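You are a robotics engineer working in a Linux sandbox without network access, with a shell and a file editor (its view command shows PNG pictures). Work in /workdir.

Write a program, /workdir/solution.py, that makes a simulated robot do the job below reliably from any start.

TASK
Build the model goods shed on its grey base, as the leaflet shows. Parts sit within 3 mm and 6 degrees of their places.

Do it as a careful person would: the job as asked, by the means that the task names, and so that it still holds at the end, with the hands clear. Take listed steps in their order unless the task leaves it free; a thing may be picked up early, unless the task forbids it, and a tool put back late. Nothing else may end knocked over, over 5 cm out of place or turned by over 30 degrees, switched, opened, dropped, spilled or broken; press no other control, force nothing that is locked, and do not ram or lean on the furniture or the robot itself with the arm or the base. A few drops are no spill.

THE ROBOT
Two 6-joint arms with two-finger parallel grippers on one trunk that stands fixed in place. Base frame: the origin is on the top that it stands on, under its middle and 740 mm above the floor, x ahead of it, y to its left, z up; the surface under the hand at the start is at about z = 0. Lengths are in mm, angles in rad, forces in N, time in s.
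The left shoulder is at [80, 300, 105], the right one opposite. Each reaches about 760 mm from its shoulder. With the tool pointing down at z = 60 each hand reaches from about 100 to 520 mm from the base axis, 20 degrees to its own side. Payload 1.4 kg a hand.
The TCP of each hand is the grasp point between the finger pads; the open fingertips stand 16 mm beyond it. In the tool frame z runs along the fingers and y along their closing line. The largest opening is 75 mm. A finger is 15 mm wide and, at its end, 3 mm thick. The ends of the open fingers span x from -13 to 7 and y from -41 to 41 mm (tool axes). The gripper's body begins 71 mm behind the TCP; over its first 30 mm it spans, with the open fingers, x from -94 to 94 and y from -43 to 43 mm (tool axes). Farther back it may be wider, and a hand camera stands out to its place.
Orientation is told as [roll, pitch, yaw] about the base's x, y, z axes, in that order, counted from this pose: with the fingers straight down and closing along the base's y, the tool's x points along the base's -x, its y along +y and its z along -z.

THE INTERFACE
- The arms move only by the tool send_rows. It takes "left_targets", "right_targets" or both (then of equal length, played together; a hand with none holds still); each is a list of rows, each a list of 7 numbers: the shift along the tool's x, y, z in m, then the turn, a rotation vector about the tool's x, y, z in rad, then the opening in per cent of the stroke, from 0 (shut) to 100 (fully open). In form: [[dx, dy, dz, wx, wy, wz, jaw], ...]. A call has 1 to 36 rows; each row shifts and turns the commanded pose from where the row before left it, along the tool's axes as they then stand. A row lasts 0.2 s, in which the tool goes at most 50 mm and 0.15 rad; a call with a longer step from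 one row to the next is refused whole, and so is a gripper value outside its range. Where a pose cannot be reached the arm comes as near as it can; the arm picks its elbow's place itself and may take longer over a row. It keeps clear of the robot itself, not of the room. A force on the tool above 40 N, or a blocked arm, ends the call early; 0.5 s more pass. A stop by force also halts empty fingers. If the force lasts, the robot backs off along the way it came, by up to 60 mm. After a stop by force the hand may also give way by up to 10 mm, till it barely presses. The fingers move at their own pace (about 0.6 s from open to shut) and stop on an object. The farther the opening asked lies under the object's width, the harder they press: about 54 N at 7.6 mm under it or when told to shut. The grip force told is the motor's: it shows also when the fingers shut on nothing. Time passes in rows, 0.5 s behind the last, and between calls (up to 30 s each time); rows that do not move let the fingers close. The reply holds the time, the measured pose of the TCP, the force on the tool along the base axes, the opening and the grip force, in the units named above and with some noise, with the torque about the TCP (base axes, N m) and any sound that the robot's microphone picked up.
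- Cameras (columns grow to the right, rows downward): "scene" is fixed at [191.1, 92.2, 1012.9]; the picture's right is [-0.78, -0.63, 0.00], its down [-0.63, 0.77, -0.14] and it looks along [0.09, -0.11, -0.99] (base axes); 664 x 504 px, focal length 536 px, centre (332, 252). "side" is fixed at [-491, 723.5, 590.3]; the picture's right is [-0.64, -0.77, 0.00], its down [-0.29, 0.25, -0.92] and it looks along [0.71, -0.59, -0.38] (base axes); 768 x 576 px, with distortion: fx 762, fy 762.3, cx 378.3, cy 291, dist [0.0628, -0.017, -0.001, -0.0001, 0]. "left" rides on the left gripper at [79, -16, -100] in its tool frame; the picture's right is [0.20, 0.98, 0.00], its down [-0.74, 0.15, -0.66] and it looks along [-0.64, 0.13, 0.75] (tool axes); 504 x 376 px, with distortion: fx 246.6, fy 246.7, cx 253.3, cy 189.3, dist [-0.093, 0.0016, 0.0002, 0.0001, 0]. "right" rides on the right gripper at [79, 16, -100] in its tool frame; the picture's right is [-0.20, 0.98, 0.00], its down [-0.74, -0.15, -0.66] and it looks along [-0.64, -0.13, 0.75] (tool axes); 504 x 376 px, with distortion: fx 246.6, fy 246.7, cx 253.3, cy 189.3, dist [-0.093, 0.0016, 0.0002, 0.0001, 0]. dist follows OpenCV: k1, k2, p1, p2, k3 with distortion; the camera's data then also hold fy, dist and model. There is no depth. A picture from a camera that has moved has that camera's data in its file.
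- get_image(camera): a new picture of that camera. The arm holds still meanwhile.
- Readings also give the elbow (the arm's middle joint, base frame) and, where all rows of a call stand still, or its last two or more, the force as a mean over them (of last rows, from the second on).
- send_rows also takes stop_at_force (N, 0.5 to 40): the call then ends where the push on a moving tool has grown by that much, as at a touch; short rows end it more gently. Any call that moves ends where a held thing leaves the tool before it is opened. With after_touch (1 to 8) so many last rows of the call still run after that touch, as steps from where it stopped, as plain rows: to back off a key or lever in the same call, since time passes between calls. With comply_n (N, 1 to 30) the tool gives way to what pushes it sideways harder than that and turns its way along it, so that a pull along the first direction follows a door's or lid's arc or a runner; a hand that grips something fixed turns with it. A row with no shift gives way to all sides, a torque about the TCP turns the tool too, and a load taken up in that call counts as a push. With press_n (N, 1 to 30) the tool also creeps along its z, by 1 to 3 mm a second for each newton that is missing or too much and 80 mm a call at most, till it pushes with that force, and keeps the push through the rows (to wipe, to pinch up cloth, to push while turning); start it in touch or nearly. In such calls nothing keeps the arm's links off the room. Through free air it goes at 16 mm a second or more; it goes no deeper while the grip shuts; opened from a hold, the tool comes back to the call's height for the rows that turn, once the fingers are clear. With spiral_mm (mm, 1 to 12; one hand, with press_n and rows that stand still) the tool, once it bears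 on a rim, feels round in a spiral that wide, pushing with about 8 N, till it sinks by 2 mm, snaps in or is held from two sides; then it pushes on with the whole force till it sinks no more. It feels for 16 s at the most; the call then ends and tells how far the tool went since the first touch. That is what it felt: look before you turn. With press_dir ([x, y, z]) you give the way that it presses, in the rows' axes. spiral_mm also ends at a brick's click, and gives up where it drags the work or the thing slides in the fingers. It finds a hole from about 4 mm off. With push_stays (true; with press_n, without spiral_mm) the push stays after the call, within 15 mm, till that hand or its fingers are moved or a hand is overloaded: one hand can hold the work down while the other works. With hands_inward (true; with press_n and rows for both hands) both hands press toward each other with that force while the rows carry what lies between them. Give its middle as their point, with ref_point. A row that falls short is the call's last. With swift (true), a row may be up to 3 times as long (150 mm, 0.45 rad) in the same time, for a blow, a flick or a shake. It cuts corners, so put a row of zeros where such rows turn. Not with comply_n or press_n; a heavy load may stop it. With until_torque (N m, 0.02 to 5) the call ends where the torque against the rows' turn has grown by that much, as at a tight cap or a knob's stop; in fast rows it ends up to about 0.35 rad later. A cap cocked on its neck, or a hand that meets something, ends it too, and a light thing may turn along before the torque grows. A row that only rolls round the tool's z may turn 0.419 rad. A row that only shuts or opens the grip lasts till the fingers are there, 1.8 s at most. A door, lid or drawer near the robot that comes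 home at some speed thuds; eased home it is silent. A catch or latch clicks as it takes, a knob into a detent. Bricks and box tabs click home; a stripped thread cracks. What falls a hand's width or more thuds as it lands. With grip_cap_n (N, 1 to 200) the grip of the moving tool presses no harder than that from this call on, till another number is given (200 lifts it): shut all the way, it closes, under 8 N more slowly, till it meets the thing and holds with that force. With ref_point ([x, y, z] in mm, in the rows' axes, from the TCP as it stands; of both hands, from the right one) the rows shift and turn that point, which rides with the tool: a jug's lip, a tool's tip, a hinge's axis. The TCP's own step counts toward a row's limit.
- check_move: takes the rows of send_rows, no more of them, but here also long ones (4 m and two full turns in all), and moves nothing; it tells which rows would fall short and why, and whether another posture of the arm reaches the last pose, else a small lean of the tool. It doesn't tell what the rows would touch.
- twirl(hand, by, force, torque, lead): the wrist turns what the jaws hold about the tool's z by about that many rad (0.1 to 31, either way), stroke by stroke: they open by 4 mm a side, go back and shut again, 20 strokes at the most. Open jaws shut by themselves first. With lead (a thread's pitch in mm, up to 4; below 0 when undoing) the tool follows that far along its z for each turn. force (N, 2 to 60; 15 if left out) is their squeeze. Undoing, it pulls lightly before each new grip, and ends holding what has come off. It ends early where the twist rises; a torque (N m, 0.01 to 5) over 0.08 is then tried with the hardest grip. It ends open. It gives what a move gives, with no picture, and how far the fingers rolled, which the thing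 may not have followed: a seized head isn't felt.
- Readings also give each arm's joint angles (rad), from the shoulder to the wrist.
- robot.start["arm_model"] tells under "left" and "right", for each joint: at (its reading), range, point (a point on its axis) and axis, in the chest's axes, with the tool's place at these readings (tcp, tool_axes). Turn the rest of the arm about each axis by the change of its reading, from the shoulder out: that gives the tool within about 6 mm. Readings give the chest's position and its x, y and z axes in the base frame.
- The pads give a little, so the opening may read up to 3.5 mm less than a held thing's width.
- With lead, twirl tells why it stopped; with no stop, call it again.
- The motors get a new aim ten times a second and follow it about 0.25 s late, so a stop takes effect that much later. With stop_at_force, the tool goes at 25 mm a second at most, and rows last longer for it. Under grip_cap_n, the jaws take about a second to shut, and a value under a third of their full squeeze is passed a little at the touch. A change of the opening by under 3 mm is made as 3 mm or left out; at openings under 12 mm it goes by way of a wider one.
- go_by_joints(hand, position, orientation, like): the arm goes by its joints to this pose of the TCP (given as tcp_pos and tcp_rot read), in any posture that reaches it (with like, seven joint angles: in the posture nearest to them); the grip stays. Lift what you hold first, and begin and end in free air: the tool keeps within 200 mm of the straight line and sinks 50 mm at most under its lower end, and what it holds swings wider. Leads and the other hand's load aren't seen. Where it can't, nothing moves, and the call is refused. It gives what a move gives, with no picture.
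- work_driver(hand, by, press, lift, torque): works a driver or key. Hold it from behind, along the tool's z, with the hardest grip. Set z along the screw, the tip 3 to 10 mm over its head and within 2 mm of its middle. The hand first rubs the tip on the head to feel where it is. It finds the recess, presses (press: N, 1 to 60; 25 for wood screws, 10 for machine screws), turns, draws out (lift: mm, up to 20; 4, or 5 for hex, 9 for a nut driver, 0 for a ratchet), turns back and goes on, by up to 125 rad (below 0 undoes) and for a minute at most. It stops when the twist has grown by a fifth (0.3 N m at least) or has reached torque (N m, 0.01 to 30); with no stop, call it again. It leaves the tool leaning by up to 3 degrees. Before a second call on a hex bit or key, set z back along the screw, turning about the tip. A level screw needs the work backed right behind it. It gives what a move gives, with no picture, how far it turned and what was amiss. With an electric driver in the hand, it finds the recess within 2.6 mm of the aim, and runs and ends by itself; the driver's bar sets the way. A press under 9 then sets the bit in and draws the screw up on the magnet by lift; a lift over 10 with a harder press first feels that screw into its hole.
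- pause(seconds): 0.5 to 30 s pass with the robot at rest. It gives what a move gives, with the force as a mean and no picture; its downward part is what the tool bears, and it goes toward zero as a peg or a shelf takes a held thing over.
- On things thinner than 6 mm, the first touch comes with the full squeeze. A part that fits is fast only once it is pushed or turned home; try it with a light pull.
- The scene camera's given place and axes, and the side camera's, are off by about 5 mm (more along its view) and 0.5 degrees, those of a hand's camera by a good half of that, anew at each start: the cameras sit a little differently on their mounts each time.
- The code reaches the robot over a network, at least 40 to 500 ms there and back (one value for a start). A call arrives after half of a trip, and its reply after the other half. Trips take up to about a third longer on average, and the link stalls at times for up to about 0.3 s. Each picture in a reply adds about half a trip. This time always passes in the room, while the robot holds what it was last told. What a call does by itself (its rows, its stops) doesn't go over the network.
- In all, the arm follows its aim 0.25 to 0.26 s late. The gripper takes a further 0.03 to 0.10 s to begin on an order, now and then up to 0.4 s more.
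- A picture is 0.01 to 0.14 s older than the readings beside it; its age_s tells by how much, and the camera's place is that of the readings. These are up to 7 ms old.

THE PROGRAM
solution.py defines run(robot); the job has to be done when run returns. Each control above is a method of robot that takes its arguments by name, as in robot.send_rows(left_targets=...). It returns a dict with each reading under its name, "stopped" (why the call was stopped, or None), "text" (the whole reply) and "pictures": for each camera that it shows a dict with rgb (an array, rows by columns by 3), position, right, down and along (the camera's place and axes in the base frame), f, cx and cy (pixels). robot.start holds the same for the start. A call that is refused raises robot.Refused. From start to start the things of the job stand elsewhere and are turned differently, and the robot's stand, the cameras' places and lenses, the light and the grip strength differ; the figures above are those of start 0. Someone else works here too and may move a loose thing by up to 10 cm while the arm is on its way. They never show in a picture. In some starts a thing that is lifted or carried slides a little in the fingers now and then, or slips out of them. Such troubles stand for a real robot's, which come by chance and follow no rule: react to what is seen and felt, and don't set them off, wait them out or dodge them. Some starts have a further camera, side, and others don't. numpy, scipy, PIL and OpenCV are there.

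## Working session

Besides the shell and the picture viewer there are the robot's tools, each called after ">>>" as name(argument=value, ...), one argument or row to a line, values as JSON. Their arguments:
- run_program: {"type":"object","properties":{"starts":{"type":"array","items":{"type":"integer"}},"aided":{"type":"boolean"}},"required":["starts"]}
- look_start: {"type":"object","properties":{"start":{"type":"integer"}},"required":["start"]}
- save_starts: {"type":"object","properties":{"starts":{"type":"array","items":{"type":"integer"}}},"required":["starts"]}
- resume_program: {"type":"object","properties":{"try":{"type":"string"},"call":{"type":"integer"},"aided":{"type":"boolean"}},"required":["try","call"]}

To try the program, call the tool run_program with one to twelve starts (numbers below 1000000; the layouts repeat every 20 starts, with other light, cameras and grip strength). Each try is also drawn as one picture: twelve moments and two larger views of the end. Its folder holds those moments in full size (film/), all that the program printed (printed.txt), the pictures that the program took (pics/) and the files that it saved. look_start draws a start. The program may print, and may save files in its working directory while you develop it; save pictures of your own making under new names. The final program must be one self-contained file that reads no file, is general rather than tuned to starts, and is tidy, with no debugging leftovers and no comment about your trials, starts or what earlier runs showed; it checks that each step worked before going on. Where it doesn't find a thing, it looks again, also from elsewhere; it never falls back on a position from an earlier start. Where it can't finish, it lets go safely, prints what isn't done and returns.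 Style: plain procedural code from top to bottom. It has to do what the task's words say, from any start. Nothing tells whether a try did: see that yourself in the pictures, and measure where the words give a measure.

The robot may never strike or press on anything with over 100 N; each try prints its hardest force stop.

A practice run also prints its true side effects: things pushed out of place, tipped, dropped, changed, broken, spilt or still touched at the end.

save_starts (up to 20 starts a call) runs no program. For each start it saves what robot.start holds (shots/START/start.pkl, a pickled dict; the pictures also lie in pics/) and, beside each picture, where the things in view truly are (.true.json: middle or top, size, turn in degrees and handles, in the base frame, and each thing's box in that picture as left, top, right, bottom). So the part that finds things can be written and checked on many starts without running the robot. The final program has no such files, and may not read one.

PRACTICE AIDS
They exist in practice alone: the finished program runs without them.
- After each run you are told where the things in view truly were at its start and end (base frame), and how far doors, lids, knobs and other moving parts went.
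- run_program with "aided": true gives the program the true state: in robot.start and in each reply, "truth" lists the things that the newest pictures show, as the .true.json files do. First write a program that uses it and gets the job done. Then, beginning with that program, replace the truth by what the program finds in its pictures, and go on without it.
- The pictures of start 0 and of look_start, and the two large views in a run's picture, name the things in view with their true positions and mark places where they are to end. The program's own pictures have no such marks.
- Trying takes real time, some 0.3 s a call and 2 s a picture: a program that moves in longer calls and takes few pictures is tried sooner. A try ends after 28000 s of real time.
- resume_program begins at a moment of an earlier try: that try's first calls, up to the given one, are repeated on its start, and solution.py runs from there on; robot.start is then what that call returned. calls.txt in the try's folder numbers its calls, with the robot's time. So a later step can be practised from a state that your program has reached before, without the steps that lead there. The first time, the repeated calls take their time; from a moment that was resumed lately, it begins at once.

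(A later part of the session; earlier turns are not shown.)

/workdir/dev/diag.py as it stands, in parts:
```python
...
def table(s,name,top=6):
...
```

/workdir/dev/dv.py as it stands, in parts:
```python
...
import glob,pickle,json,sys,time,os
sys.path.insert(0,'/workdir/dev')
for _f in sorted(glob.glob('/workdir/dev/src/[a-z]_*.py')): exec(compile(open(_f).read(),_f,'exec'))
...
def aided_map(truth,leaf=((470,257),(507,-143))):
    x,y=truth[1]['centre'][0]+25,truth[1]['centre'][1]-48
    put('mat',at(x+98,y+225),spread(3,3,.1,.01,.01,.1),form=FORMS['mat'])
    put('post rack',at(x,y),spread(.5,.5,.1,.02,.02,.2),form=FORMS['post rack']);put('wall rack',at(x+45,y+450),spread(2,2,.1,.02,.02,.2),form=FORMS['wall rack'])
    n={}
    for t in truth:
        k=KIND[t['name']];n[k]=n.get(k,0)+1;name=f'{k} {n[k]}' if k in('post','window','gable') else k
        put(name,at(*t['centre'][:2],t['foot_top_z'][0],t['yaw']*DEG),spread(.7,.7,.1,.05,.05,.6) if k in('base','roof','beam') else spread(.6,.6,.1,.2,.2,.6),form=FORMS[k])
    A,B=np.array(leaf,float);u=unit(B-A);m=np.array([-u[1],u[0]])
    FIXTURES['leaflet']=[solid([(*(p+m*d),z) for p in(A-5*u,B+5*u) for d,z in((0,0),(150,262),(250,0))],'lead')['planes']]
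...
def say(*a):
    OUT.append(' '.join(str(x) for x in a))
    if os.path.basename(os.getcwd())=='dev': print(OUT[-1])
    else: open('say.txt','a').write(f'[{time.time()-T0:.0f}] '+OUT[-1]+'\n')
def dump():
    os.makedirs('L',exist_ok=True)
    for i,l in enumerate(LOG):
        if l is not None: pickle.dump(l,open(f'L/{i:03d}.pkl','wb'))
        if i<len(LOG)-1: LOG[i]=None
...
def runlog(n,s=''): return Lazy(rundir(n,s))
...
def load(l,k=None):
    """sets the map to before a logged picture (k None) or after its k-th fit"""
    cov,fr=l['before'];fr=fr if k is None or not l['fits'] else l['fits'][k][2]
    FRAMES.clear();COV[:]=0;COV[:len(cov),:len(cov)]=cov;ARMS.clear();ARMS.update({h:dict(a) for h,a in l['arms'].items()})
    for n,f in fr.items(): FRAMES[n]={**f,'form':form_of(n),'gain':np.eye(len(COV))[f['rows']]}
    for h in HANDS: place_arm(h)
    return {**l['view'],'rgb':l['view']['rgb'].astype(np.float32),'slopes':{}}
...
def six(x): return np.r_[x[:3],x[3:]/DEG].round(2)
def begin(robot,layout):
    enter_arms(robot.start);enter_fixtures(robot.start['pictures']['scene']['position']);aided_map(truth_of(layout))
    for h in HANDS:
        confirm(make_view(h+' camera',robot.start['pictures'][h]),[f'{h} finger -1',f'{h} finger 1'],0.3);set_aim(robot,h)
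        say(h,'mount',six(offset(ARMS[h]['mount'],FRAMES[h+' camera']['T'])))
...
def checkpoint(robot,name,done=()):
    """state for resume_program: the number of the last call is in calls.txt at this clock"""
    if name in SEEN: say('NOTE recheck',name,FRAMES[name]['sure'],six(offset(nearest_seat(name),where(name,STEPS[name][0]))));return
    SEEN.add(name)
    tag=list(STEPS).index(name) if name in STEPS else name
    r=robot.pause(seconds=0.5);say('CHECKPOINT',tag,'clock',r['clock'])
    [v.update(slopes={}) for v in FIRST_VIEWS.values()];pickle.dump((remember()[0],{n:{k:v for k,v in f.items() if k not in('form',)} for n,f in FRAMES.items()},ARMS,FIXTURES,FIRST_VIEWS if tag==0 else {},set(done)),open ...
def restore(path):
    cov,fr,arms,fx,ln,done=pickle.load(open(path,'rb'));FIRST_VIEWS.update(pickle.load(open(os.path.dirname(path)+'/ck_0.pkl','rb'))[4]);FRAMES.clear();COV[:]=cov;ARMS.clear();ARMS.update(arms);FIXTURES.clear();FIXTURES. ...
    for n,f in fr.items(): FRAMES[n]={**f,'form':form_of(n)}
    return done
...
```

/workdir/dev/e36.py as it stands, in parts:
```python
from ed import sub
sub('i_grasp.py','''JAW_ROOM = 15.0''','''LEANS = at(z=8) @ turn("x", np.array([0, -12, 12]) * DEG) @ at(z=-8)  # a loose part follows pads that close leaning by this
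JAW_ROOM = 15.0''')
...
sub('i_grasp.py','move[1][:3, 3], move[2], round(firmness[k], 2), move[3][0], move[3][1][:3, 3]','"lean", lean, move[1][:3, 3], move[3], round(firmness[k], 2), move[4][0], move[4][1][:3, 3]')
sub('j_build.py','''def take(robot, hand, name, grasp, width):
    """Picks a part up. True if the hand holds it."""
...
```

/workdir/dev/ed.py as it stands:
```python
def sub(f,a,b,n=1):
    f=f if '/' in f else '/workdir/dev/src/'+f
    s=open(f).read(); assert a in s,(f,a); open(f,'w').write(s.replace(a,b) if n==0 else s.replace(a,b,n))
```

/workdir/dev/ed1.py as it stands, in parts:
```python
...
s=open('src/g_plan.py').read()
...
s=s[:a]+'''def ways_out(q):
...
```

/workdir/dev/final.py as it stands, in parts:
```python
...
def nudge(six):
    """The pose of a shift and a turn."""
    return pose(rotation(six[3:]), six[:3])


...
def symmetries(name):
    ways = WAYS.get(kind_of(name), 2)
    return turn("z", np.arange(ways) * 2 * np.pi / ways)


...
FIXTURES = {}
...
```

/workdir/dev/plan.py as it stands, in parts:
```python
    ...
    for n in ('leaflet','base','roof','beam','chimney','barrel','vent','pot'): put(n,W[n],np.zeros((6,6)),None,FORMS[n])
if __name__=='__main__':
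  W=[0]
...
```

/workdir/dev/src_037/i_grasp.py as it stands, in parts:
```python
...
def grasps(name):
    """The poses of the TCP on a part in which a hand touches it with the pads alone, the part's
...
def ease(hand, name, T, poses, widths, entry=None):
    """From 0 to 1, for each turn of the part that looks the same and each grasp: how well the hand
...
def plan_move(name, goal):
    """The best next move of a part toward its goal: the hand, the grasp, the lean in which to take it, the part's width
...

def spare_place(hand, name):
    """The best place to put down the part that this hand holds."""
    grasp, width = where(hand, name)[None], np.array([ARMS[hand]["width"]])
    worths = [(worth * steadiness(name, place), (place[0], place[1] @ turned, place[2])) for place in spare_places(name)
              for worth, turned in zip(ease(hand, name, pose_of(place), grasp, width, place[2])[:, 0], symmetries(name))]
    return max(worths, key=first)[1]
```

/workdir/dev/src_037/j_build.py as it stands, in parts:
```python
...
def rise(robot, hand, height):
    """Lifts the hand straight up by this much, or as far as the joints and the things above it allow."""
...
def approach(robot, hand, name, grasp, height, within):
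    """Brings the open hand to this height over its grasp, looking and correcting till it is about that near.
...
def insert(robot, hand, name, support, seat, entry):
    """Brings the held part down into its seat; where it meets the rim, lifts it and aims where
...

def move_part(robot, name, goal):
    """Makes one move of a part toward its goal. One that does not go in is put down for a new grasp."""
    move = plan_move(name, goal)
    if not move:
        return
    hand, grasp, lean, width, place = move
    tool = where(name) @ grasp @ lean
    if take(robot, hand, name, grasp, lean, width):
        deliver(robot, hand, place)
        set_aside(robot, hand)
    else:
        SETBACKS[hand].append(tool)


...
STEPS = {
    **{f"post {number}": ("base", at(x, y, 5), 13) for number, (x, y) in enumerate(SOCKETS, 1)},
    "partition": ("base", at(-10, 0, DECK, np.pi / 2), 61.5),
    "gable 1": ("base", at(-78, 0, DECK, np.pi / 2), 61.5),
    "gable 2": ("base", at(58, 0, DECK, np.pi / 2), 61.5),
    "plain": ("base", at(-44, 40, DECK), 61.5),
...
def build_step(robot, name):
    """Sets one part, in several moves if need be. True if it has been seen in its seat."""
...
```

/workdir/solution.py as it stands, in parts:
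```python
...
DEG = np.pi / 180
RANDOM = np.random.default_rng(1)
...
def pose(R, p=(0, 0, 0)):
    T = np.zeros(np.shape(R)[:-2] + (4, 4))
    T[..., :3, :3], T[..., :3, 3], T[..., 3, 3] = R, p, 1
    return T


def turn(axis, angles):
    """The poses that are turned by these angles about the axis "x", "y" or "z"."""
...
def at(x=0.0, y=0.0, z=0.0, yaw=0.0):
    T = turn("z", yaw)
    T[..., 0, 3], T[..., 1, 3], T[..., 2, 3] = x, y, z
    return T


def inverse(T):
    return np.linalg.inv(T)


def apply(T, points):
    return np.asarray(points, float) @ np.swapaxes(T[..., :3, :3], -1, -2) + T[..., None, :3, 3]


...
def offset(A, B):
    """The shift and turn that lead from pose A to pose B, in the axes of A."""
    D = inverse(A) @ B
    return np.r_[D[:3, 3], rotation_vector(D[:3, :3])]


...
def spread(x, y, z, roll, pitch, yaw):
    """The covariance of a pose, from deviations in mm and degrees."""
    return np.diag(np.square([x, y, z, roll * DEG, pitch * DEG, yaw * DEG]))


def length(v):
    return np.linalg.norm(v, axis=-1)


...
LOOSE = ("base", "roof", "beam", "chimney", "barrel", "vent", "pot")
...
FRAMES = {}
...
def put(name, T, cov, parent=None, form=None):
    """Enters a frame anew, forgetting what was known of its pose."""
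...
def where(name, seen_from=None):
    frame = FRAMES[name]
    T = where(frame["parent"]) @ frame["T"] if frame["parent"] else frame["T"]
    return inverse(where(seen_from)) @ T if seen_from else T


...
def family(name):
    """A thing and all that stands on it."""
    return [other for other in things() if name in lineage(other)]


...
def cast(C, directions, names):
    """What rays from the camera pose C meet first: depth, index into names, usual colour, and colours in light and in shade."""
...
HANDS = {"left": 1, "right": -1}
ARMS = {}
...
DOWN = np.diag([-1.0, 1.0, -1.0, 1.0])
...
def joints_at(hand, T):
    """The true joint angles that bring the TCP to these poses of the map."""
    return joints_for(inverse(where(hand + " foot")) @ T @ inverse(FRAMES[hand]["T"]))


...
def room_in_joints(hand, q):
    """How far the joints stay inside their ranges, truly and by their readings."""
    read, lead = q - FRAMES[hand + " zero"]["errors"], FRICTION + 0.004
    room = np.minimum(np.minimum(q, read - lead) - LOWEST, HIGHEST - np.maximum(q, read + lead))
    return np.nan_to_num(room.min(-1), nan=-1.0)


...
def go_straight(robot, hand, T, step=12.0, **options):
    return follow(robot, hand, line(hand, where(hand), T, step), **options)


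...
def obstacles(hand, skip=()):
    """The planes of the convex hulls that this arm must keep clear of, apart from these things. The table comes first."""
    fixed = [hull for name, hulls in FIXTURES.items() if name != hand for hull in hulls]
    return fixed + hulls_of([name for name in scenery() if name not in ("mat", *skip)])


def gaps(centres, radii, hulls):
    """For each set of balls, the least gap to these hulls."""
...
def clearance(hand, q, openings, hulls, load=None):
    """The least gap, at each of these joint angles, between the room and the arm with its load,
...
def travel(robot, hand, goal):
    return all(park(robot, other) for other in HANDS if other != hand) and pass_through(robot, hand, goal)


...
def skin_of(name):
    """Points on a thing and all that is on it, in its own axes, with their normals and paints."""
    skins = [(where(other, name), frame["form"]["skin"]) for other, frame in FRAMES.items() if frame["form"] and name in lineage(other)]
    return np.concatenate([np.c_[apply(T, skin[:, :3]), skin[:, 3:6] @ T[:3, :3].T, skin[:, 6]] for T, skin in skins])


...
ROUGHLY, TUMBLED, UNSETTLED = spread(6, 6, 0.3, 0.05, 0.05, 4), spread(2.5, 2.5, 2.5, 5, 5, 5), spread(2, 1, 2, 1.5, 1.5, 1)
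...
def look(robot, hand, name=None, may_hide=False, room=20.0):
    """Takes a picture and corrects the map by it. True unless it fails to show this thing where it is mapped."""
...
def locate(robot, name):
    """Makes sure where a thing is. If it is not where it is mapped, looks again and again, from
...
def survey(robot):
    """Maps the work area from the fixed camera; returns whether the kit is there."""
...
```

```bash
cd /workdir/dev; export OMP_NUM_THREADS=1; cat > e38.py <<'E'
from ed import sub
sub('i_grasp.py','''def spare_place(hand, name):''','''def access(name, T):
    """From 0 to 1: how well the better hand takes a part from this pose."""
    poses, widths, _ = grasps(name)
    return max(ease(hand, name, T, poses, widths).max() for hand in HANDS)


def plan_drag(name):
    """For a loose part that is hard to get at: a hand, its pose with the shut fingertips on the part's middle,
    and the shift along the table that frees the part. None if no shift helps."""
    T, hulls, now = where(name), obstacles(None, family(name))[1:], access(name, where(name))
    if now > 0.25 or FRAMES[name]["parent"]:
        return None
    outline, middle = apply(T, FRAMES[name]["form"]["outline"]), apply(T, skin_of(name)[:, :3]).mean(0)
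    top = 1e3 - cast(at(*middle[:2], 1e3), np.array([(0, 0, -1.0)]), [name])[0][0]
    shifts = apply(turn("z", np.arange(48) * 7.5 * DEG), [(way, 0, 0) for way in range(0, 141, 10)])
    free = gaps(outline + shifts[:, :, None], 0, hulls)
    free[np.cumsum(free < min(free[0, 0], 2) - 1.5, 1) > 0] = -1e3
    worth = np.minimum(free, 20) - 0.04 * length(shifts) - 0.05 * length(shifts + middle - where("mat")[:3, 3] + (60, 0, 0))
    tools = at(*middle[:2], top, RANDOM.uniform(-np.pi, np.pi, 150)) @ turn("y", RANDOM.normal(0, 15, 150) * DEG) @ DOWN @ at(z=-14)
    plans = [(2 * now + 0.02, None)]
    for way in np.argsort(-worth[:, 2:].max(1))[:16]:
        shift = shifts[way, 2 + worth[way, 2:].argmax()]
        stations = pose(np.tile(np.eye(3), (4, 1, 1)), [(0, 0, 30), (0, 0, 0), shift / 2, shift])
        gain = access(name, stations[3] @ T) * (worth[way, 2:].max() > -1e3)
        for hand in HANDS:
            q = joints_at(hand, stations @ tools[:, None])
            room = clearance(hand, np.nan_to_num(q), [0], obstacles(hand, [name])[1:]).min(1)
            fits = np.clip(room / 12, 0, 1) * np.clip(room_in_joints(hand, q).min(1) / 0.08, 0, 1) * np.exp(-4 * tools[:, 2, 0] ** 2)
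            plans.append((gain * fits.max(), (hand, tools[fits.argmax()], shift)))
    say("DRAG", name, round(now, 2), round(max(plans, key=first)[0], 2), max(plans, key=first)[1] and max(plans, key=first)[1][::2])
    return max(plans, key=first)[1]


def spare_place(hand, name):''')
sub('j_build.py','''def move_part(robot, name, goal):
    """Makes one move of a part toward its goal. One that does not go in is put down for a new grasp."""
    move = plan_move(name, goal)
''','''def drag(robot, name, hand, tool, shift):
    """Presses the shut fingertips lightly on a part and draws it along the table."""
    touch, ARMS[hand]["jaw"] = inverse(where(name)) @ tool, 0
    if travel(robot, hand, joints_at(hand, at(z=30) @ tool)) and look(robot, hand, name) and approach(robot, hand, name, touch, 30, 3.5):
        pressed = at(z=-8) @ where(name) @ touch
        go_straight(robot, hand, pressed, free=False)
        say("  pressed", six(offset(where(hand), pressed)))
        go_straight(robot, hand, at(*shift) @ pressed, 5.0, free=False)
        say("  dragged", six(offset(where(hand), at(*shift) @ pressed)))
        rise(robot, hand, 40)
        put(name, at(*shift) @ where(name), TUMBLED)


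def move_part(robot, name, goal):
    """Makes one move of a part toward its goal. One that does not go in is put down for a new grasp."""
    freeing = plan_drag(name)
    if freeing:
        return drag(robot, name, *freeing)
    move = plan_move(name, goal)
''')
E
PYTHONPATH=. python e38.py; cat > main_cold.py <<'E'
"""resumes without a saved map: surveys anew, with the first steps taken as done"""
import sys; sys.path.insert(0,'/workdir/dev')
from dv import *
import dv
DONE,LOST,STOP=8,'gable 2','gable 2'
class Fresh:
    def __init__(s,r): s.r=r;s.start={**r.pause(seconds=0.5),'pictures':{c:r.get_image(camera=c)['pictures'][c] for c in ('scene','left','right')}}
    def __getattr__(s,k): return getattr(s.r,k)
def run(robot):
  try:
    robot=Fresh(robot);survey(robot)
    for n in list(STEPS)[:DONE]: put(n,STEPS[n][1],spread(.5,.5,.2,.3,.3,.5),'base')
    FRAMES[LOST]['absent']=True
    for name in ("post rack","wall rack",*LOOSE): locate(robot,name)
    checkpoint(robot,LOST)
    say('RESULT',build_step(robot,LOST))
  finally: dump()
E
cp main_cold.py ../solution.py
```

```text
(no output)
```

>>> resume_program(
  try="037_start3008",
  call=283,
)

```text
start 3008: the program ran to its end; ended at 927 s after 70 calls; force stops 0; side effects: none; picture: runs/038_start3008/film.png
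truly, at the start (base frame, mm): goods shed base middle [319.0, -52.0, 10.0], turned -84.0 degrees; grooved timber post middle [260.0, -227.0, 41.0], turned -90.0 degrees; grooved timber post middle [260.0, -275.0, 41.0], turned -90.0 degrees; grooved timber post middle [260.0, -323.0, 41.0], turned -90.0 degrees; grooved timber post middle [310.0, -227.0, 41.0], turned -90.0 degrees; grooved timber post middle [310.0, -275.0, 41.0], turned -90.0 degrees; grooved timber post middle [310.0, -323.0, 41.0], turned -90.0 degrees; door panel middle [261.0, 127.0, 35.0], turned -90.0 degrees; window panel middle [307.0, 127.0, 35.0], turned -90.0 degrees; window panel middle [353.0, 127.0, 35.0], turned -90.0 degrees; plain brick panel middle [399.0, 127.0, 35.0], turned -90.0 degrees; plastered partition middle [261.0, 217.0, 50.0], turned -90.0 degrees; brick gable middle [330.0, 217.0, 50.0], turned -90.0 degrees; brick gable middle [400.0, 217.0, 50.0], turned -90.0 degrees; ridge beam middle [464.0, 218.0, 8.0], turned -87.0 degrees; slate roof middle [431.0, -299.0, 26.0], turned -85.0 degrees
truly, at the end (base frame, mm): goods shed base middle [319.0, -52.0, 10.0], turned -84.0 degrees; grooved timber post middle [357.0, -38.0, 42.0], turned 5.0 degrees; grooved timber post middle [286.0, -114.0, 42.0], turned 6.0 degrees; grooved timber post middle [365.0, -105.0, 42.0], turned -84.0 degrees; grooved timber post middle [270.0, 21.0, 42.0], turned -84.0 degrees; grooved timber post middle [350.0, 30.0, 42.0], turned -174.0 degrees; grooved timber post middle [278.0, -47.0, 42.0], turned 96.0 degrees; door panel middle [261.0, 127.0, 35.0], turned -90.0 degrees; window panel middle [307.0, 127.0, 35.0], turned -90.0 degrees; window panel middle [353.0, 127.0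, 35.0], turned -90.0 degrees; plain brick panel middle [399.0, 126.0, 35.0], turned -90.0 degrees; plastered partition middle [317.0, -42.0, 64.0], turned 7.0 degrees; brick gable middle [310.0, 25.0, 64.0], turned 7.0 degrees; brick gable middle [344.0, 286.0, 11.0], turned -103.0 degrees; ridge beam middle [464.0, 218.0, 8.0], turned -87.0 degrees; slate roof middle [431.0, -299.0, 26.0], turned -85.0 degrees
```

```bash
cd /workdir; cat > dev/f.sh <<'E'
f () { grep -v -e '  fit' -e 'grip shares' -e ' route .*True' -e 'pass_through.*True' -e 'plan_move' -e viewpoint -e ' approach ' -e ' opening ' -e '  way ' -e '  share ' -e ' judged ' -e 'spot .*True' -e 'inspect .*True' $1/say.txt | awk -F'[][]' -v a=${2:-0} -v b=${3:-99999} '$2>=a && $2<=b' | sed 's/  */ /g; s/\] \[[^]]*\] grip/] grip/; s/array//g' | cut -c1-${4:-150}; }
E
. dev/f.sh; f runs/038_start3008 | tail -32
```

```text
[581] seated? gable 2 True [105.73 374.93 -7.7 -86.5 -45.29 65.64] [0.57 0.88 0.43 0.58 0.36 1.01]
[582] DRAG gable 2 0.0 0.02 None
[582] STEP gable 2 left 0.0 tilt 15 lean 0 [-8. 0. 42.] 5.5 0.97 base [58. 0. 18.] 0
[582] seated? gable 2 True [105.73 374.93 -7.7 -86.5 -45.29 65.64] [0.57 0.88 0.43 0.58 0.36 1.01]
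[583] DRAG gable 2 0.0 0.02 None
[583] STEP gable 2 left 0.0 tilt 15 lean 0 [-8. 0. 42.] 5.5 0.97 base [58. 0. 18.] 0
[583] seated? gable 2 True [105.73 374.93 -7.7 -86.5 -45.29 65.64] [0.57 0.88 0.43 0.58 0.36 1.01]
[584] DRAG gable 2 0.0 0.02 None
[584] STEP gable 2 left 0.0 tilt 15 lean 0 [-8. 0. 42.] 5.5 0.97 base [58. 0. 18.] 0
[584] seated? gable 2 True [105.73 374.93 -7.7 -86.5 -45.29 65.64] [0.57 0.88 0.43 0.58 0.36 1.01]
[585] DRAG gable 2 0.0 0.02 None
[585] STEP gable 2 left 0.0 tilt 15 lean 0 [-8. 0. 42.] 5.5 0.97 base [58. 0. 18.] 0
[585] seated? gable 2 True [105.73 374.93 -7.7 -86.5 -45.29 65.64] [0.57 0.88 0.43 0.58 0.36 1.01]
[585] DRAG gable 2 0.0 0.02 None
[586] STEP gable 2 left 0.0 tilt 15 lean 0 [-8. 0. 42.] 5.5 0.97 base [58. 0. 18.] 0
[586] seated? gable 2 True [105.73 374.93 -7.7 -86.5 -45.29 65.64] [0.57 0.88 0.43 0.58 0.36 1.01]
[586] DRAG gable 2 0.0 0.02 None
[586] STEP gable 2 left 0.0 tilt 15 lean 0 [-8. 0. 42.] 5.5 0.97 base [58. 0. 18.] 0
[586] seated? gable 2 True [105.73 374.93 -7.7 -86.5 -45.29 65.64] [0.57 0.88 0.43 0.58 0.36 1.01]
[587] DRAG gable 2 0.0 0.02 None
[587] STEP gable 2 left 0.0 tilt 15 lean 0 [-8. 0. 42.] 5.5 0.97 base [58. 0. 18.] 0
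[587] seated? gable 2 True [105.73 374.93 -7.7 -86.5 -45.29 65.64] [0.57 0.88 0.43 0.58 0.36 1.01]
[588] DRAG gable 2 0.0 0.02 None
[588] STEP gable 2 left 0.0 tilt 15 lean 0 [-8. 0. 42.] 5.5 0.97 base [58. 0. 18.] 0
[588] seated? gable 2 True [105.73 374.93 -7.7 -86.5 -45.29 65.64] [0.57 0.88 0.43 0.58 0.36 1.01]
[589] DRAG gable 2 0.0 0.02 None
[589] STEP gable 2 left 0.0 tilt 15 lean 0 [-8. 0. 42.] 5.5 0.97 base [58. 0. 18.] 0
[589] seated? gable 2 True [105.73 374.93 -7.7 -86.5 -45.29 65.64] [0.57 0.88 0.43 0.58 0.36 1.01]
[590] DRAG gable 2 0.0 0.02 None
[590] STEP gable 2 left 0.0 tilt 15 lean 0 [-8. 0. 42.] 5.5 0.97 base [58. 0. 18.] 0
[590] build_step gable 2 -> False 47.0s
[590] RESULT False
```

```bash
cd /workdir/dev; export OMP_NUM_THREADS=1; cat > t62.py <<'E'
from dv import *
restore('../runs/038_start3008/ck_8.pkl') if 0 else None
import glob
f=glob.glob('../runs/038_start3008/ck_*.pkl')[0]
cov,fr,arms,fx,ln,done=pickle.load(open(f,'rb'));FIXTURES.update(fx)
L=runlog(38);load(L[len(L)-1],-1)
name='gable 2';FRAMES[name]['absent']=False
for i in range(len(L)-1,0,-1):
    if L[i]['fits'] and any(name in x[0] for x in L[i]['fits']): break
print(where(name).round(2),where('mat')[:3,3],where('wall rack')[:3,3])
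T, hulls = where(name), obstacles(None, family(name))[1:]
outline = apply(T, FRAMES[name]["form"]["outline"])
print([round(float(gaps(outline,0,[h])),1) for h in hulls])
shifts = apply(turn("z", np.arange(48) * 7.5 * DEG), [(way, 0, 0) for way in range(0, 141, 10)])
free = gaps(outline + shifts[:, :, None], 0, hulls)
for k in range(20,42,2): print(k*7.5,free[k].round().astype(int))
E
python t62.py
```

```text
[[  0.01  -1.     0.04 413.86]
 [  1.     0.01   0.01 220.76]
 [ -0.01   0.04   1.     3.63]
 [  0.     0.     0.     1.  ]] [397.35 -45.73   0.25] [344.72 179.08   0.36]
[398.2, 359.2, 304.7, 315.5, 555.8, 383.2, 276.2, 527.3, 587.1, 61.4, 632.1, 106.4, 677.1, 151.6, 388.6, -3.6, 136.7, 136.7, 204.9, 204.7, 272.8, 272.8, 129.3, 83.9, 38.1, 25.5, 209.6, 141.2, 152.0, 120.6, 398.9, 398.9, 417.9, 515.9, 52.1, 138.8, 429.1, 89.9, 237.2]
150.0 [-4 -4 -4 -4 -4 -4 -4 -4 -4 -4 -4 -4 -4 -4 -7]
165.0 [-4 -4 -4 -4 -4 -4 -4 -4 -4 -4 -4 -4 -4 -4 -4]
180.0 [-4 -4 -4 -4 -4 -4 -4 -4 -4 -4 -4 -4 -4 -4 -4]
195.0 [-4 -4 -4 -4 -4 -4 -4 -4 -4 -4 -4 -4 -4 -4 -6]
210.0 [-4 -4 -4 -4 -4 -4 -4 -4 -4 -4 -4 -5 -4 -4 -4]
225.0 [-4 -4 -4 -4 -4 -4 -4 -5 -4 -4 -4 -4 -4 -4 -3]
240.0 [-4 -4 -4 -4 -4 -4 -4 -4 -4 -5 -4 -4 -3 -3 -3]
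255.0 [-4 -4 -4 -4 -4 -4 -4 -4 -4 -4 -4 -3 -3 -3 -5]
270.0 [-4 -4 -4 -4 -4 -4 -4 -4 -4 -4 -3 -3 -3 -3 -3]
285.0 [-4 -4 -4 -4 -4 -3  0  2  5  7 10 13 15 18 21]
300.0 [-4 -4 -4 -1  4  9 14 19 17 13  8  3 -1  2  8]
```

```bash
cd /workdir/dev; export OMP_NUM_THREADS=1; cat > t62.py <<'E'
from dv import *
f=glob.glob('../runs/038_start3008/ck_*.pkl')[0]
cov,fr,arms,fx,ln,done=pickle.load(open(f,'rb'));FIXTURES.update(fx)
L=runlog(38);load(L[len(L)-1],-1)
name='gable 2'
Ts=[where('base')@STEPS[name][1]@s@nudge(np.array([105.73,374.93,-7.7,-86.5*DEG,-45.29*DEG,65.64*DEG])) for s in symmetries(name)]
put(name,max(Ts,key=lambda T:T[1,3]),TUMBLED)
print(where(name).round(2),where('mat')[:3,3],where('wall rack')[:3,3])
if __name__=='__main__':
  T, hulls = where(name), obstacles(None, family(name))[1:]
  outline = apply(T, FRAMES[name]["form"]["outline"])
  print([(k,round(float(gaps(outline,0,[h])),1)) for k,h in enumerate(hulls) if gaps(outline,0,[h])<30])
  shifts = apply(turn("z", np.arange(48) * 7.5 * DEG), [(way, 0, 0) for way in range(0, 141, 10)])
  free = gaps(outline + shifts[:, :, None], 0, hulls)
  for k in range(20,42,2): print(k*7.5,free[k].round().astype(int),[round(float(access(name,at(*shifts[k,j])@T)),2) for j in (4,7,14)])
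E
python t62.py
```

```text
[[  0.23  -0.05  -0.97 402.82]
 [  0.94  -0.25   0.23 278.65]
 [ -0.26  -0.97  -0.01  10.41]
 [  0.     0.     0.     1.  ]] [397.35 -45.73   0.25] [344.72 179.08   0.36]
[(9, -4.7), (15, 0.4)]
150.0 [ -5  -5  -5  -8  -9 -11 -11 -11 -11 -11 -11 -11 -12 -16 -16] [0.0, 0.0, 0.0]
165.0 [-5 -5 -5 -5 -5 -5 -8 -9 -9 -6 -6 -6 -6 -6 -6] [0.0, 0.0, 0.0]
180.0 [-5 -5 -5 -4 -4 -4 -4 -4 -4 -4 -4 -4 -4 -4  0] [0.0, 0.0, 0.0]
195.0 [-5 -4 -4 -3 -4 -4 -4 -4 -4 -4 -4 -5 -5 -5 -5] [0.0, 0.02, 0.69]
210.0 [-5 -4 -4 -4 -4 -4 -5 -5 -5 -5 -6 -6 -6 -6 -6] [0.08, 0.79, 0.71]
225.0 [-5 -3 -4 -4 -5 -6 -6 -6 -6 -6 -6 -6 -6 -6 -6] [0.46, 0.77, 0.01]
240.0 [-5 -3 -4 -4 -5 -6 -6 -6 -6 -6 -6 -6 -6 -6 -6] [0.75, 0.16, 0.0]
255.0 [-5 -4 -4 -5 -6 -6 -6 -6 -6 -6 -6 -6 -6 -6 -6] [0.79, 0.0, 0.0]
270.0 [-5 -4 -4 -5 -6 -6 -6 -6 -6 -6 -6 -6 -6 -6 -6] [0.79, 0.0, 0.0]
285.0 [-5 -4 -4 -5 -6 -6 -6 -6 -6 -6 -6 -6 -6 -6 -6] [0.79, 0.0, 0.0]
300.0 [-5 -3 -4 -4 -5 -6 -6 -6 -6 -6 -6 -6 -6 -6 -6] [0.74, 0.18, 0.68]
```

```bash
cd /workdir; wc -l dev/src/*.py; ls runs | tail -5; cat dev/mk.py
```

```text
    85 dev/src/a_math.py
   132 dev/src/b_shapes.py
   112 dev/src/c_parts.py
   103 dev/src/d_map.py
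   254 dev/src/e_vision.py
   216 dev/src/f_arms.py
   164 dev/src/g_plan.py
   110 dev/src/h_find.py
    99 dev/src/h_gone.py
   286 dev/src/h_look.py
   186 dev/src/i_grasp.py
   306 dev/src/j_build.py
    16 dev/src/k_run.py
  2069 total
035_start2011
036_start2011
037_start3008
037_start3011
038_start3008
"""strips the dev lines from src and writes final.py"""
import glob,re
out=[]
for f in sorted(glob.glob('/workdir/dev/src/[a-z]_*.py')):
    for l in open(f).read().splitlines():
        if re.search(r'\bsay\(|\bcheckpoint\(|# dev$',l): continue
        out.append(l)
s='\n'.join(out)+'\n';compile(s,'final','exec');open('/workdir/dev/final.py','w').write(s);print(len(out),'lines')
```

```bash
cd /workdir; cat dev/src/i_grasp.py
```

```text
# ---------------------------------------------------------------- choosing a grasp

# Where the pads may press each kind of part: the point, the turn that takes the part's y axis to
# their closing line, the part's width there, and how far beyond the TCP that point may lie.
ON_Y, ON_X, ON_MINUS_Y = turn("z", np.array([0, 90, 180]) * DEG)
PANEL_EDGES = [((0, 0, z), ON_X, 58.8, (12, 15, 18)) for z in (30, 45)]
PANEL_HOLDS = [((x, 0, z), ON_Y, 5.5, (0, 8)) for x in (-8, 0, 8) for z in (44, 48, 53)] + PANEL_EDGES
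GABLE_HOLDS = ([((x, 0, z), ON_Y, 5.5, (0,)) for x in (-8, 0, 8) for z in (42, 54, 66)]
               + [((0, 0, z), ON_X, 70.8, (12, 15, 18)) for z in (35, 55)])
HOLDS = {
    "post": [((0, 0, 57), ON_Y, 16, (0, 9, 12)), ((0, 0, 45), ON_Y, 16, (9, 12))],
    "plain": PANEL_HOLDS, "window": PANEL_HOLDS, "gable": GABLE_HOLDS, "partition": GABLE_HOLDS,
    "door": [((x, 0, z), ON_Y, width, depths) for x in (-8, 0, 8) for z, width, depths in ((45, 11.4, (0, 8)), (55, 5.5, (9,)))] + PANEL_EDGES,
    "beam": [((x, 0, 7.5), way, width, (9.5, 11.5, 13.5)) for x in (-68, -42, -32, -24, -17, 17, 24, 32, 42, 68)
             for way, width in ((ON_Y, 10), (turn("x", 90 * DEG), 15))],
    "roof": [((50, 0, 46), ON_MINUS_Y, 27.8, (5, 8)), ((-47, 0, 46), ON_Y, 21.8, (6.5, 9)),
             *[((x, 0, 46), ON_MINUS_Y if x > 0 else ON_Y, 12, (9, 11)) for x in (-25, -10, 10, 25)],
             *[((x, 46 * side, 8.6), turn("x", 55 * side * DEG) @ way, 4, (8,))
               for x in (-35, 0, 35) for side in (-1, 1) for way in (ON_Y, ON_MINUS_Y)]],
    "chimney": [((0, 0, 36), ON_Y, 21.8, (-8, 0, 7, 10))],
    "vent": [((0, 0, 23), way, width, (0, 4, 9, 12)) for way, width in ((ON_Y, 17), (ON_X, 24.8))],
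    "barrel": [((x, 0, 22), ON_Y, 21.4, (0, 5, 9)) for x in (-2.5, 0, 2.5)],
    "pot": [((0, 0, 19), ON_Y, 13.3, (3, 6, 9)), ((0, 0, 14), ON_Y, 13.3, (11, 13))],
}
# A fallen part is laid down flat for a new grasp, but these two are let go leaning by so many degrees, so far
# above the table, and then tip upright.
TIPS = {"beam": (27, 9), "roof": (40, 3)}
PAD = np.array([(x, 0, z) for x in np.linspace(-4, 7, 6) for z in np.linspace(-12, 13, 18)])
LEANS = at(z=8) @ turn("x", np.array([0, -12, 12]) * DEG) @ at(z=-8)  # a loose part follows pads that close leaning by this
JAW_ROOM = 15.0  # by how much the fingers open wider than the part
SETBACKS = {hand: [] for hand in HANDS}  # poses of each hand in which it has failed to take or set a part


def grasps(name):
    """The poses of the TCP on a part in which a hand touches it with the pads alone, the part's
    width at each, and how firm each is: the more of the pads it covers, the firmer."""
    found, form = [], FRAMES[name]["form"]
    tilts = turn("y", np.arange(-180, 180, 10) * DEG) @ DOWN
    for point, way, width, depths in HOLDS[kind_of(name)]:
        balls = np.concatenate([hand_balls(hand, [width + 2]) for hand in HANDS])
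        for depth in depths:
            poses = at(*point) @ way @ tilts @ at(z=-depth)
            poses = poses[gaps(apply(poses, balls[:, :3]), balls[:, 3], form["pieces"]) > 0]
            covered = (gaps(apply(poses, PAD)[:, :, None], 0, form["hulls"]) < 0).mean(1) ** 0.5
            found += [(T, width, share * (1 - length(point[:2]) / 300)) for T, share in zip(poses, covered)]
    poses, widths, firmness = map(np.array, zip(*found))
    return poses, widths, firmness / firmness.max()


def headroom(name, T, grasp):
    """How far the hand must rise from this grasp to be clear above the part in pose T."""
    top = apply(T, FRAMES[name]["form"]["outline"])[..., 2].max(-1)
    return top + 28 - (T @ grasp)[..., 2, 3]


def ease(hand, name, T, poses, widths, entry=None):
    """From 0 to 1, for each turn of the part that looks the same and each grasp: how well the hand
    takes the part from pose T or, given the depth of its seat, sets it there."""
    poses = symmetries(name)[:, None] @ poses
    worth, tools, hulls = np.zeros(poses.shape[:2]), T @ poses, obstacles(hand, [name])
    middle = apply(T, FRAMES[name]["form"]["outline"]).mean(0) + (0, 0, (entry or 0) + 5)
    downward = (tools[..., 2, 2] < 0.05) & (np.abs(tools[..., 2, 0]) < 0.92) & (np.abs(tools[..., 2, 1]) < (2 if name in TIPS else 0.45))
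    for width in np.unique(widths):
        some = np.nonzero(downward & (widths == width))
        heights = (np.full(len(some[0]), entry + 10) if entry else headroom(name, T, poses[some]))[:, None] * (0, 0.2, 0.5, 1)
        q = joints_at(hand, at(z=heights, yaw=0 * heights) @ tools[some][:, None])
        openings = width, min(width + JAW_ROOM, STROKE)
        clear = np.interp(room_in_joints(hand, q).min(-1), (0.01, 0.02, 0.05, 0.1), (0, 0.45, 0.7, 1))
        clear[clear > 0] *= np.interp(clearance(hand, q[clear > 0, 0], openings, hulls[:1]), (-2.5, -1, 1, 5), (0, 0.4, 0.75, 1))
        clear[clear > 0] *= np.interp(clearance(hand, q[clear > 0], openings, hulls[1:]).min(1), (-7, -1, 1, 3, 8), (0, 0.03, 0.3, 0.65, 1))
        upright = np.exp(-(np.arcsin(-tools[some][:, 2, 0]) - 5 * DEG) ** 2)
        sight = np.linspace((tools[some] @ FRAMES[hand + " camera"]["T"])[:, :3, 3], middle, 14, axis=1)[:, :-2]
        seen = np.interp(gaps(sight, 0, hulls), (-3, 3), (0.65, 1)) if entry else 1
        worth[some] = clear * upright * seen
    for failed in SETBACKS[hand]:
        unlike = np.square((tools - failed)[..., :3, :] / (0.6, 0.6, 0.6, 40)).sum((-1, -2))
        worth *= 1 - 0.7 * np.exp(-unlike)
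    return worth


def spare_places(name):
    """Places (support, pose on it, depth) where a part can be put down for a new grasp: free places
    in its rack, and free spots on the table, where it stands up or, if it has fallen over, lies."""
    form, hulls = FRAMES[name]["form"], obstacles(None, family(name))[1:]
    places = [(rack, place, 10) for other, (rack, place) in RACKED.items()
              if name in RACKED and rack == RACKED[name][0] and (other == name or FRAMES[other]["parent"] == "base")
              and FRAMES[other]["form"]["high"][0] >= form["high"][0]]
    filling = np.concatenate([form["outline"], (form["outline"] + form["outline"].mean(0)) / 2])
    for lean, height in [(0, 0)] + [TIPS.get(name, (90, 0))] * int(lean_of(where(name)) > 30 * DEG):
        spots = RANDOM.uniform(*np.clip(round_the_mat(), (130, -900), (500, 900)), (3000, 2))
        poses = at(*spots.T, yaw=RANDOM.uniform(-np.pi, np.pi, len(spots))) @ turn("x", RANDOM.choice((-lean, lean), len(spots)) * DEG)
        poses[:, 2, 3] = height - apply(poses[0], form["outline"])[:, 2].min()
        free, count = gaps(apply(poses, filling), 0, hulls), 40 if lean else 5 + 50 // len(symmetries(name))
        places += [(None, poses[k], 8) for k in np.argsort(-np.minimum(free, 25), kind="stable")[:count] if free[k] > 8]
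    return places


def pose_of(place):
    return where(place[0]) @ place[1] if place[0] else place[1]


def steadiness(name, place):
    """Less than 1 where a wall would stand free on its edge."""
    return 0.5 if name in RACK_SLOTS and not place[0] and lean_of(place[1]) < 45 * DEG else 1.0


def plan_move(name, goal):
    """The best next move of a part toward its goal: the hand, the grasp, the lean in which to take it, the part's width
    there and the place to bring it to, which is a spare one if no grasp serves both for taking it and for the goal."""
    poses, widths, firmness = grasps(name)

    def eases(T, entry=None, lean=LEANS[0]):
        return np.array([ease(hand, name, T, poses @ lean, widths, entry) for hand in HANDS])

    def link(start, end):
        """How well each hand and grasp serves for a move, given its ease at either end."""
        return start.max(1) * end.max(1) * firmness

    def through(start, stop):
        """The worth of the whole way to the goal by a stop."""
        return link(start, stop["in"]).max() * stop["share"] * stop["onward"]

    takes = [eases(where(name))]
    if takes[0].max() < 0.4 and not FRAMES[name]["parent"]:
        takes += [0.6 * (widths < 30) * eases(where(name), None, lean) for lean in LEANS[1:]]
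    here, stops = np.max(takes, 0), [{"place": goal, "in": eases(pose_of(goal), goal[2]), "share": 1.0, "onward": 1.0}]
    wanted = 0.22 * (here * firmness).max() * (stops[0]["in"] * firmness).max()
    for place in [] if through(here, stops[0]) >= wanted else spare_places(name):
        out = eases(pose_of(place))
        stops.append({"place": place, "in": eases(pose_of(place), place[2]), "out": out,
                      "share": 0.5 * steadiness(name, place), "onward": through(out, stops[0])})
        if through(here, stops[-1]) > 1.4 * wanted:
            break
    for stop in stops[1:]:
        stop["onward"] = max(through(stop["out"], other) for other in stops)
    stop = max(stops, key=lambda stop: through(here, stop))
    side, k = np.unravel_index(link(here, stop["in"]).argmax(), (len(HANDS), len(poses)))
    lean, way = np.unravel_index(np.array(takes)[:, side, :, k].argmax(), (len(takes), here.shape[1]))
    before, after = symmetries(name)[[way, stop["in"][side, :, k].argmax()]]
    support, T, entry = stop["place"]
    move = list(HANDS)[side], before @ poses[k], LEANS[lean], widths[k], (support, T @ after @ inverse(before), entry)
    say("STEP", name, move[0], round(through(here, stop), 2), "tilt", round(np.arcsin(-(where(name) @ move[1])[2, 0]) / DEG), "lean", lean, move[1][:3, 3], move[3], round(firmness[k], 2), move[4][0], move[4][1][:3, 3], round(lean_of(T) / DEG))
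    return move if through(here, stop) > 0 else None


def access(name, T):
    """From 0 to 1: how well the better hand takes a part from this pose."""
    poses, widths, _ = grasps(name)
    return max(ease(hand, name, T, poses, widths).max() for hand in HANDS)


def plan_drag(name):
    """For a loose part that is hard to get at: a hand, its pose with the shut fingertips on the part's middle,
    and the shift along the table that frees the part. None if no shift helps."""
    T, hulls, now = where(name), obstacles(None, family(name))[1:], access(name, where(name))
    if now > 0.25 or FRAMES[name]["parent"]:
        return None
    outline, middle = apply(T, FRAMES[name]["form"]["outline"]), apply(T, skin_of(name)[:, :3]).mean(0)
    top = 1e3 - cast(at(*middle[:2], 1e3), np.array([(0, 0, -1.0)]), [name])[0][0]
    shifts = apply(turn("z", np.arange(48) * 7.5 * DEG), [(way, 0, 0) for way in range(0, 141, 10)])
    free = gaps(outline + shifts[:, :, None], 0, hulls)
    free[np.cumsum(free < min(free[0, 0], 2) - 1.5, 1) > 0] = -1e3
    worth = np.minimum(free, 20) - 0.04 * length(shifts) - 0.05 * length(shifts + middle - where("mat")[:3, 3] + (60, 0, 0))
    tools = at(*middle[:2], top, RANDOM.uniform(-np.pi, np.pi, 150)) @ turn("y", RANDOM.normal(0, 15, 150) * DEG) @ DOWN @ at(z=-14)
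    plans = [(2 * now + 0.02, None)]
    for way in np.argsort(-worth[:, 2:].max(1))[:16]:
        shift = shifts[way, 2 + worth[way, 2:].argmax()]
        stations = pose(np.tile(np.eye(3), (4, 1, 1)), [(0, 0, 30), (0, 0, 0), shift / 2, shift])
        gain = access(name, stations[3] @ T) * (worth[way, 2:].max() > -1e3)
        for hand in HANDS:
            q = joints_at(hand, stations @ tools[:, None])
            room = clearance(hand, np.nan_to_num(q), [0], obstacles(hand, [name])[1:]).min(1)
            fits = np.clip(room / 12, 0, 1) * np.clip(room_in_joints(hand, q).min(1) / 0.08, 0, 1) * np.exp(-4 * tools[:, 2, 0] ** 2)
            plans.append((gain * fits.max(), (hand, tools[fits.argmax()], shift)))
    say("DRAG", name, round(now, 2), round(max(plans, key=first)[0], 2), max(plans, key=first)[1] and max(plans, key=first)[1][::2])
    return max(plans, key=first)[1]


def spare_place(hand, name):
    """The best place to put down the part that this hand holds."""
    grasp, width = where(hand, name)[None], np.array([ARMS[hand]["width"]])
    worths = [(worth * steadiness(name, place), (place[0], place[1] @ turned, place[2])) for place in spare_places(name)
              for worth, turned in zip(ease(hand, name, pose_of(place), grasp, width, place[2])[:, 0], symmetries(name))]
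    return max(worths, key=first)[1]
```

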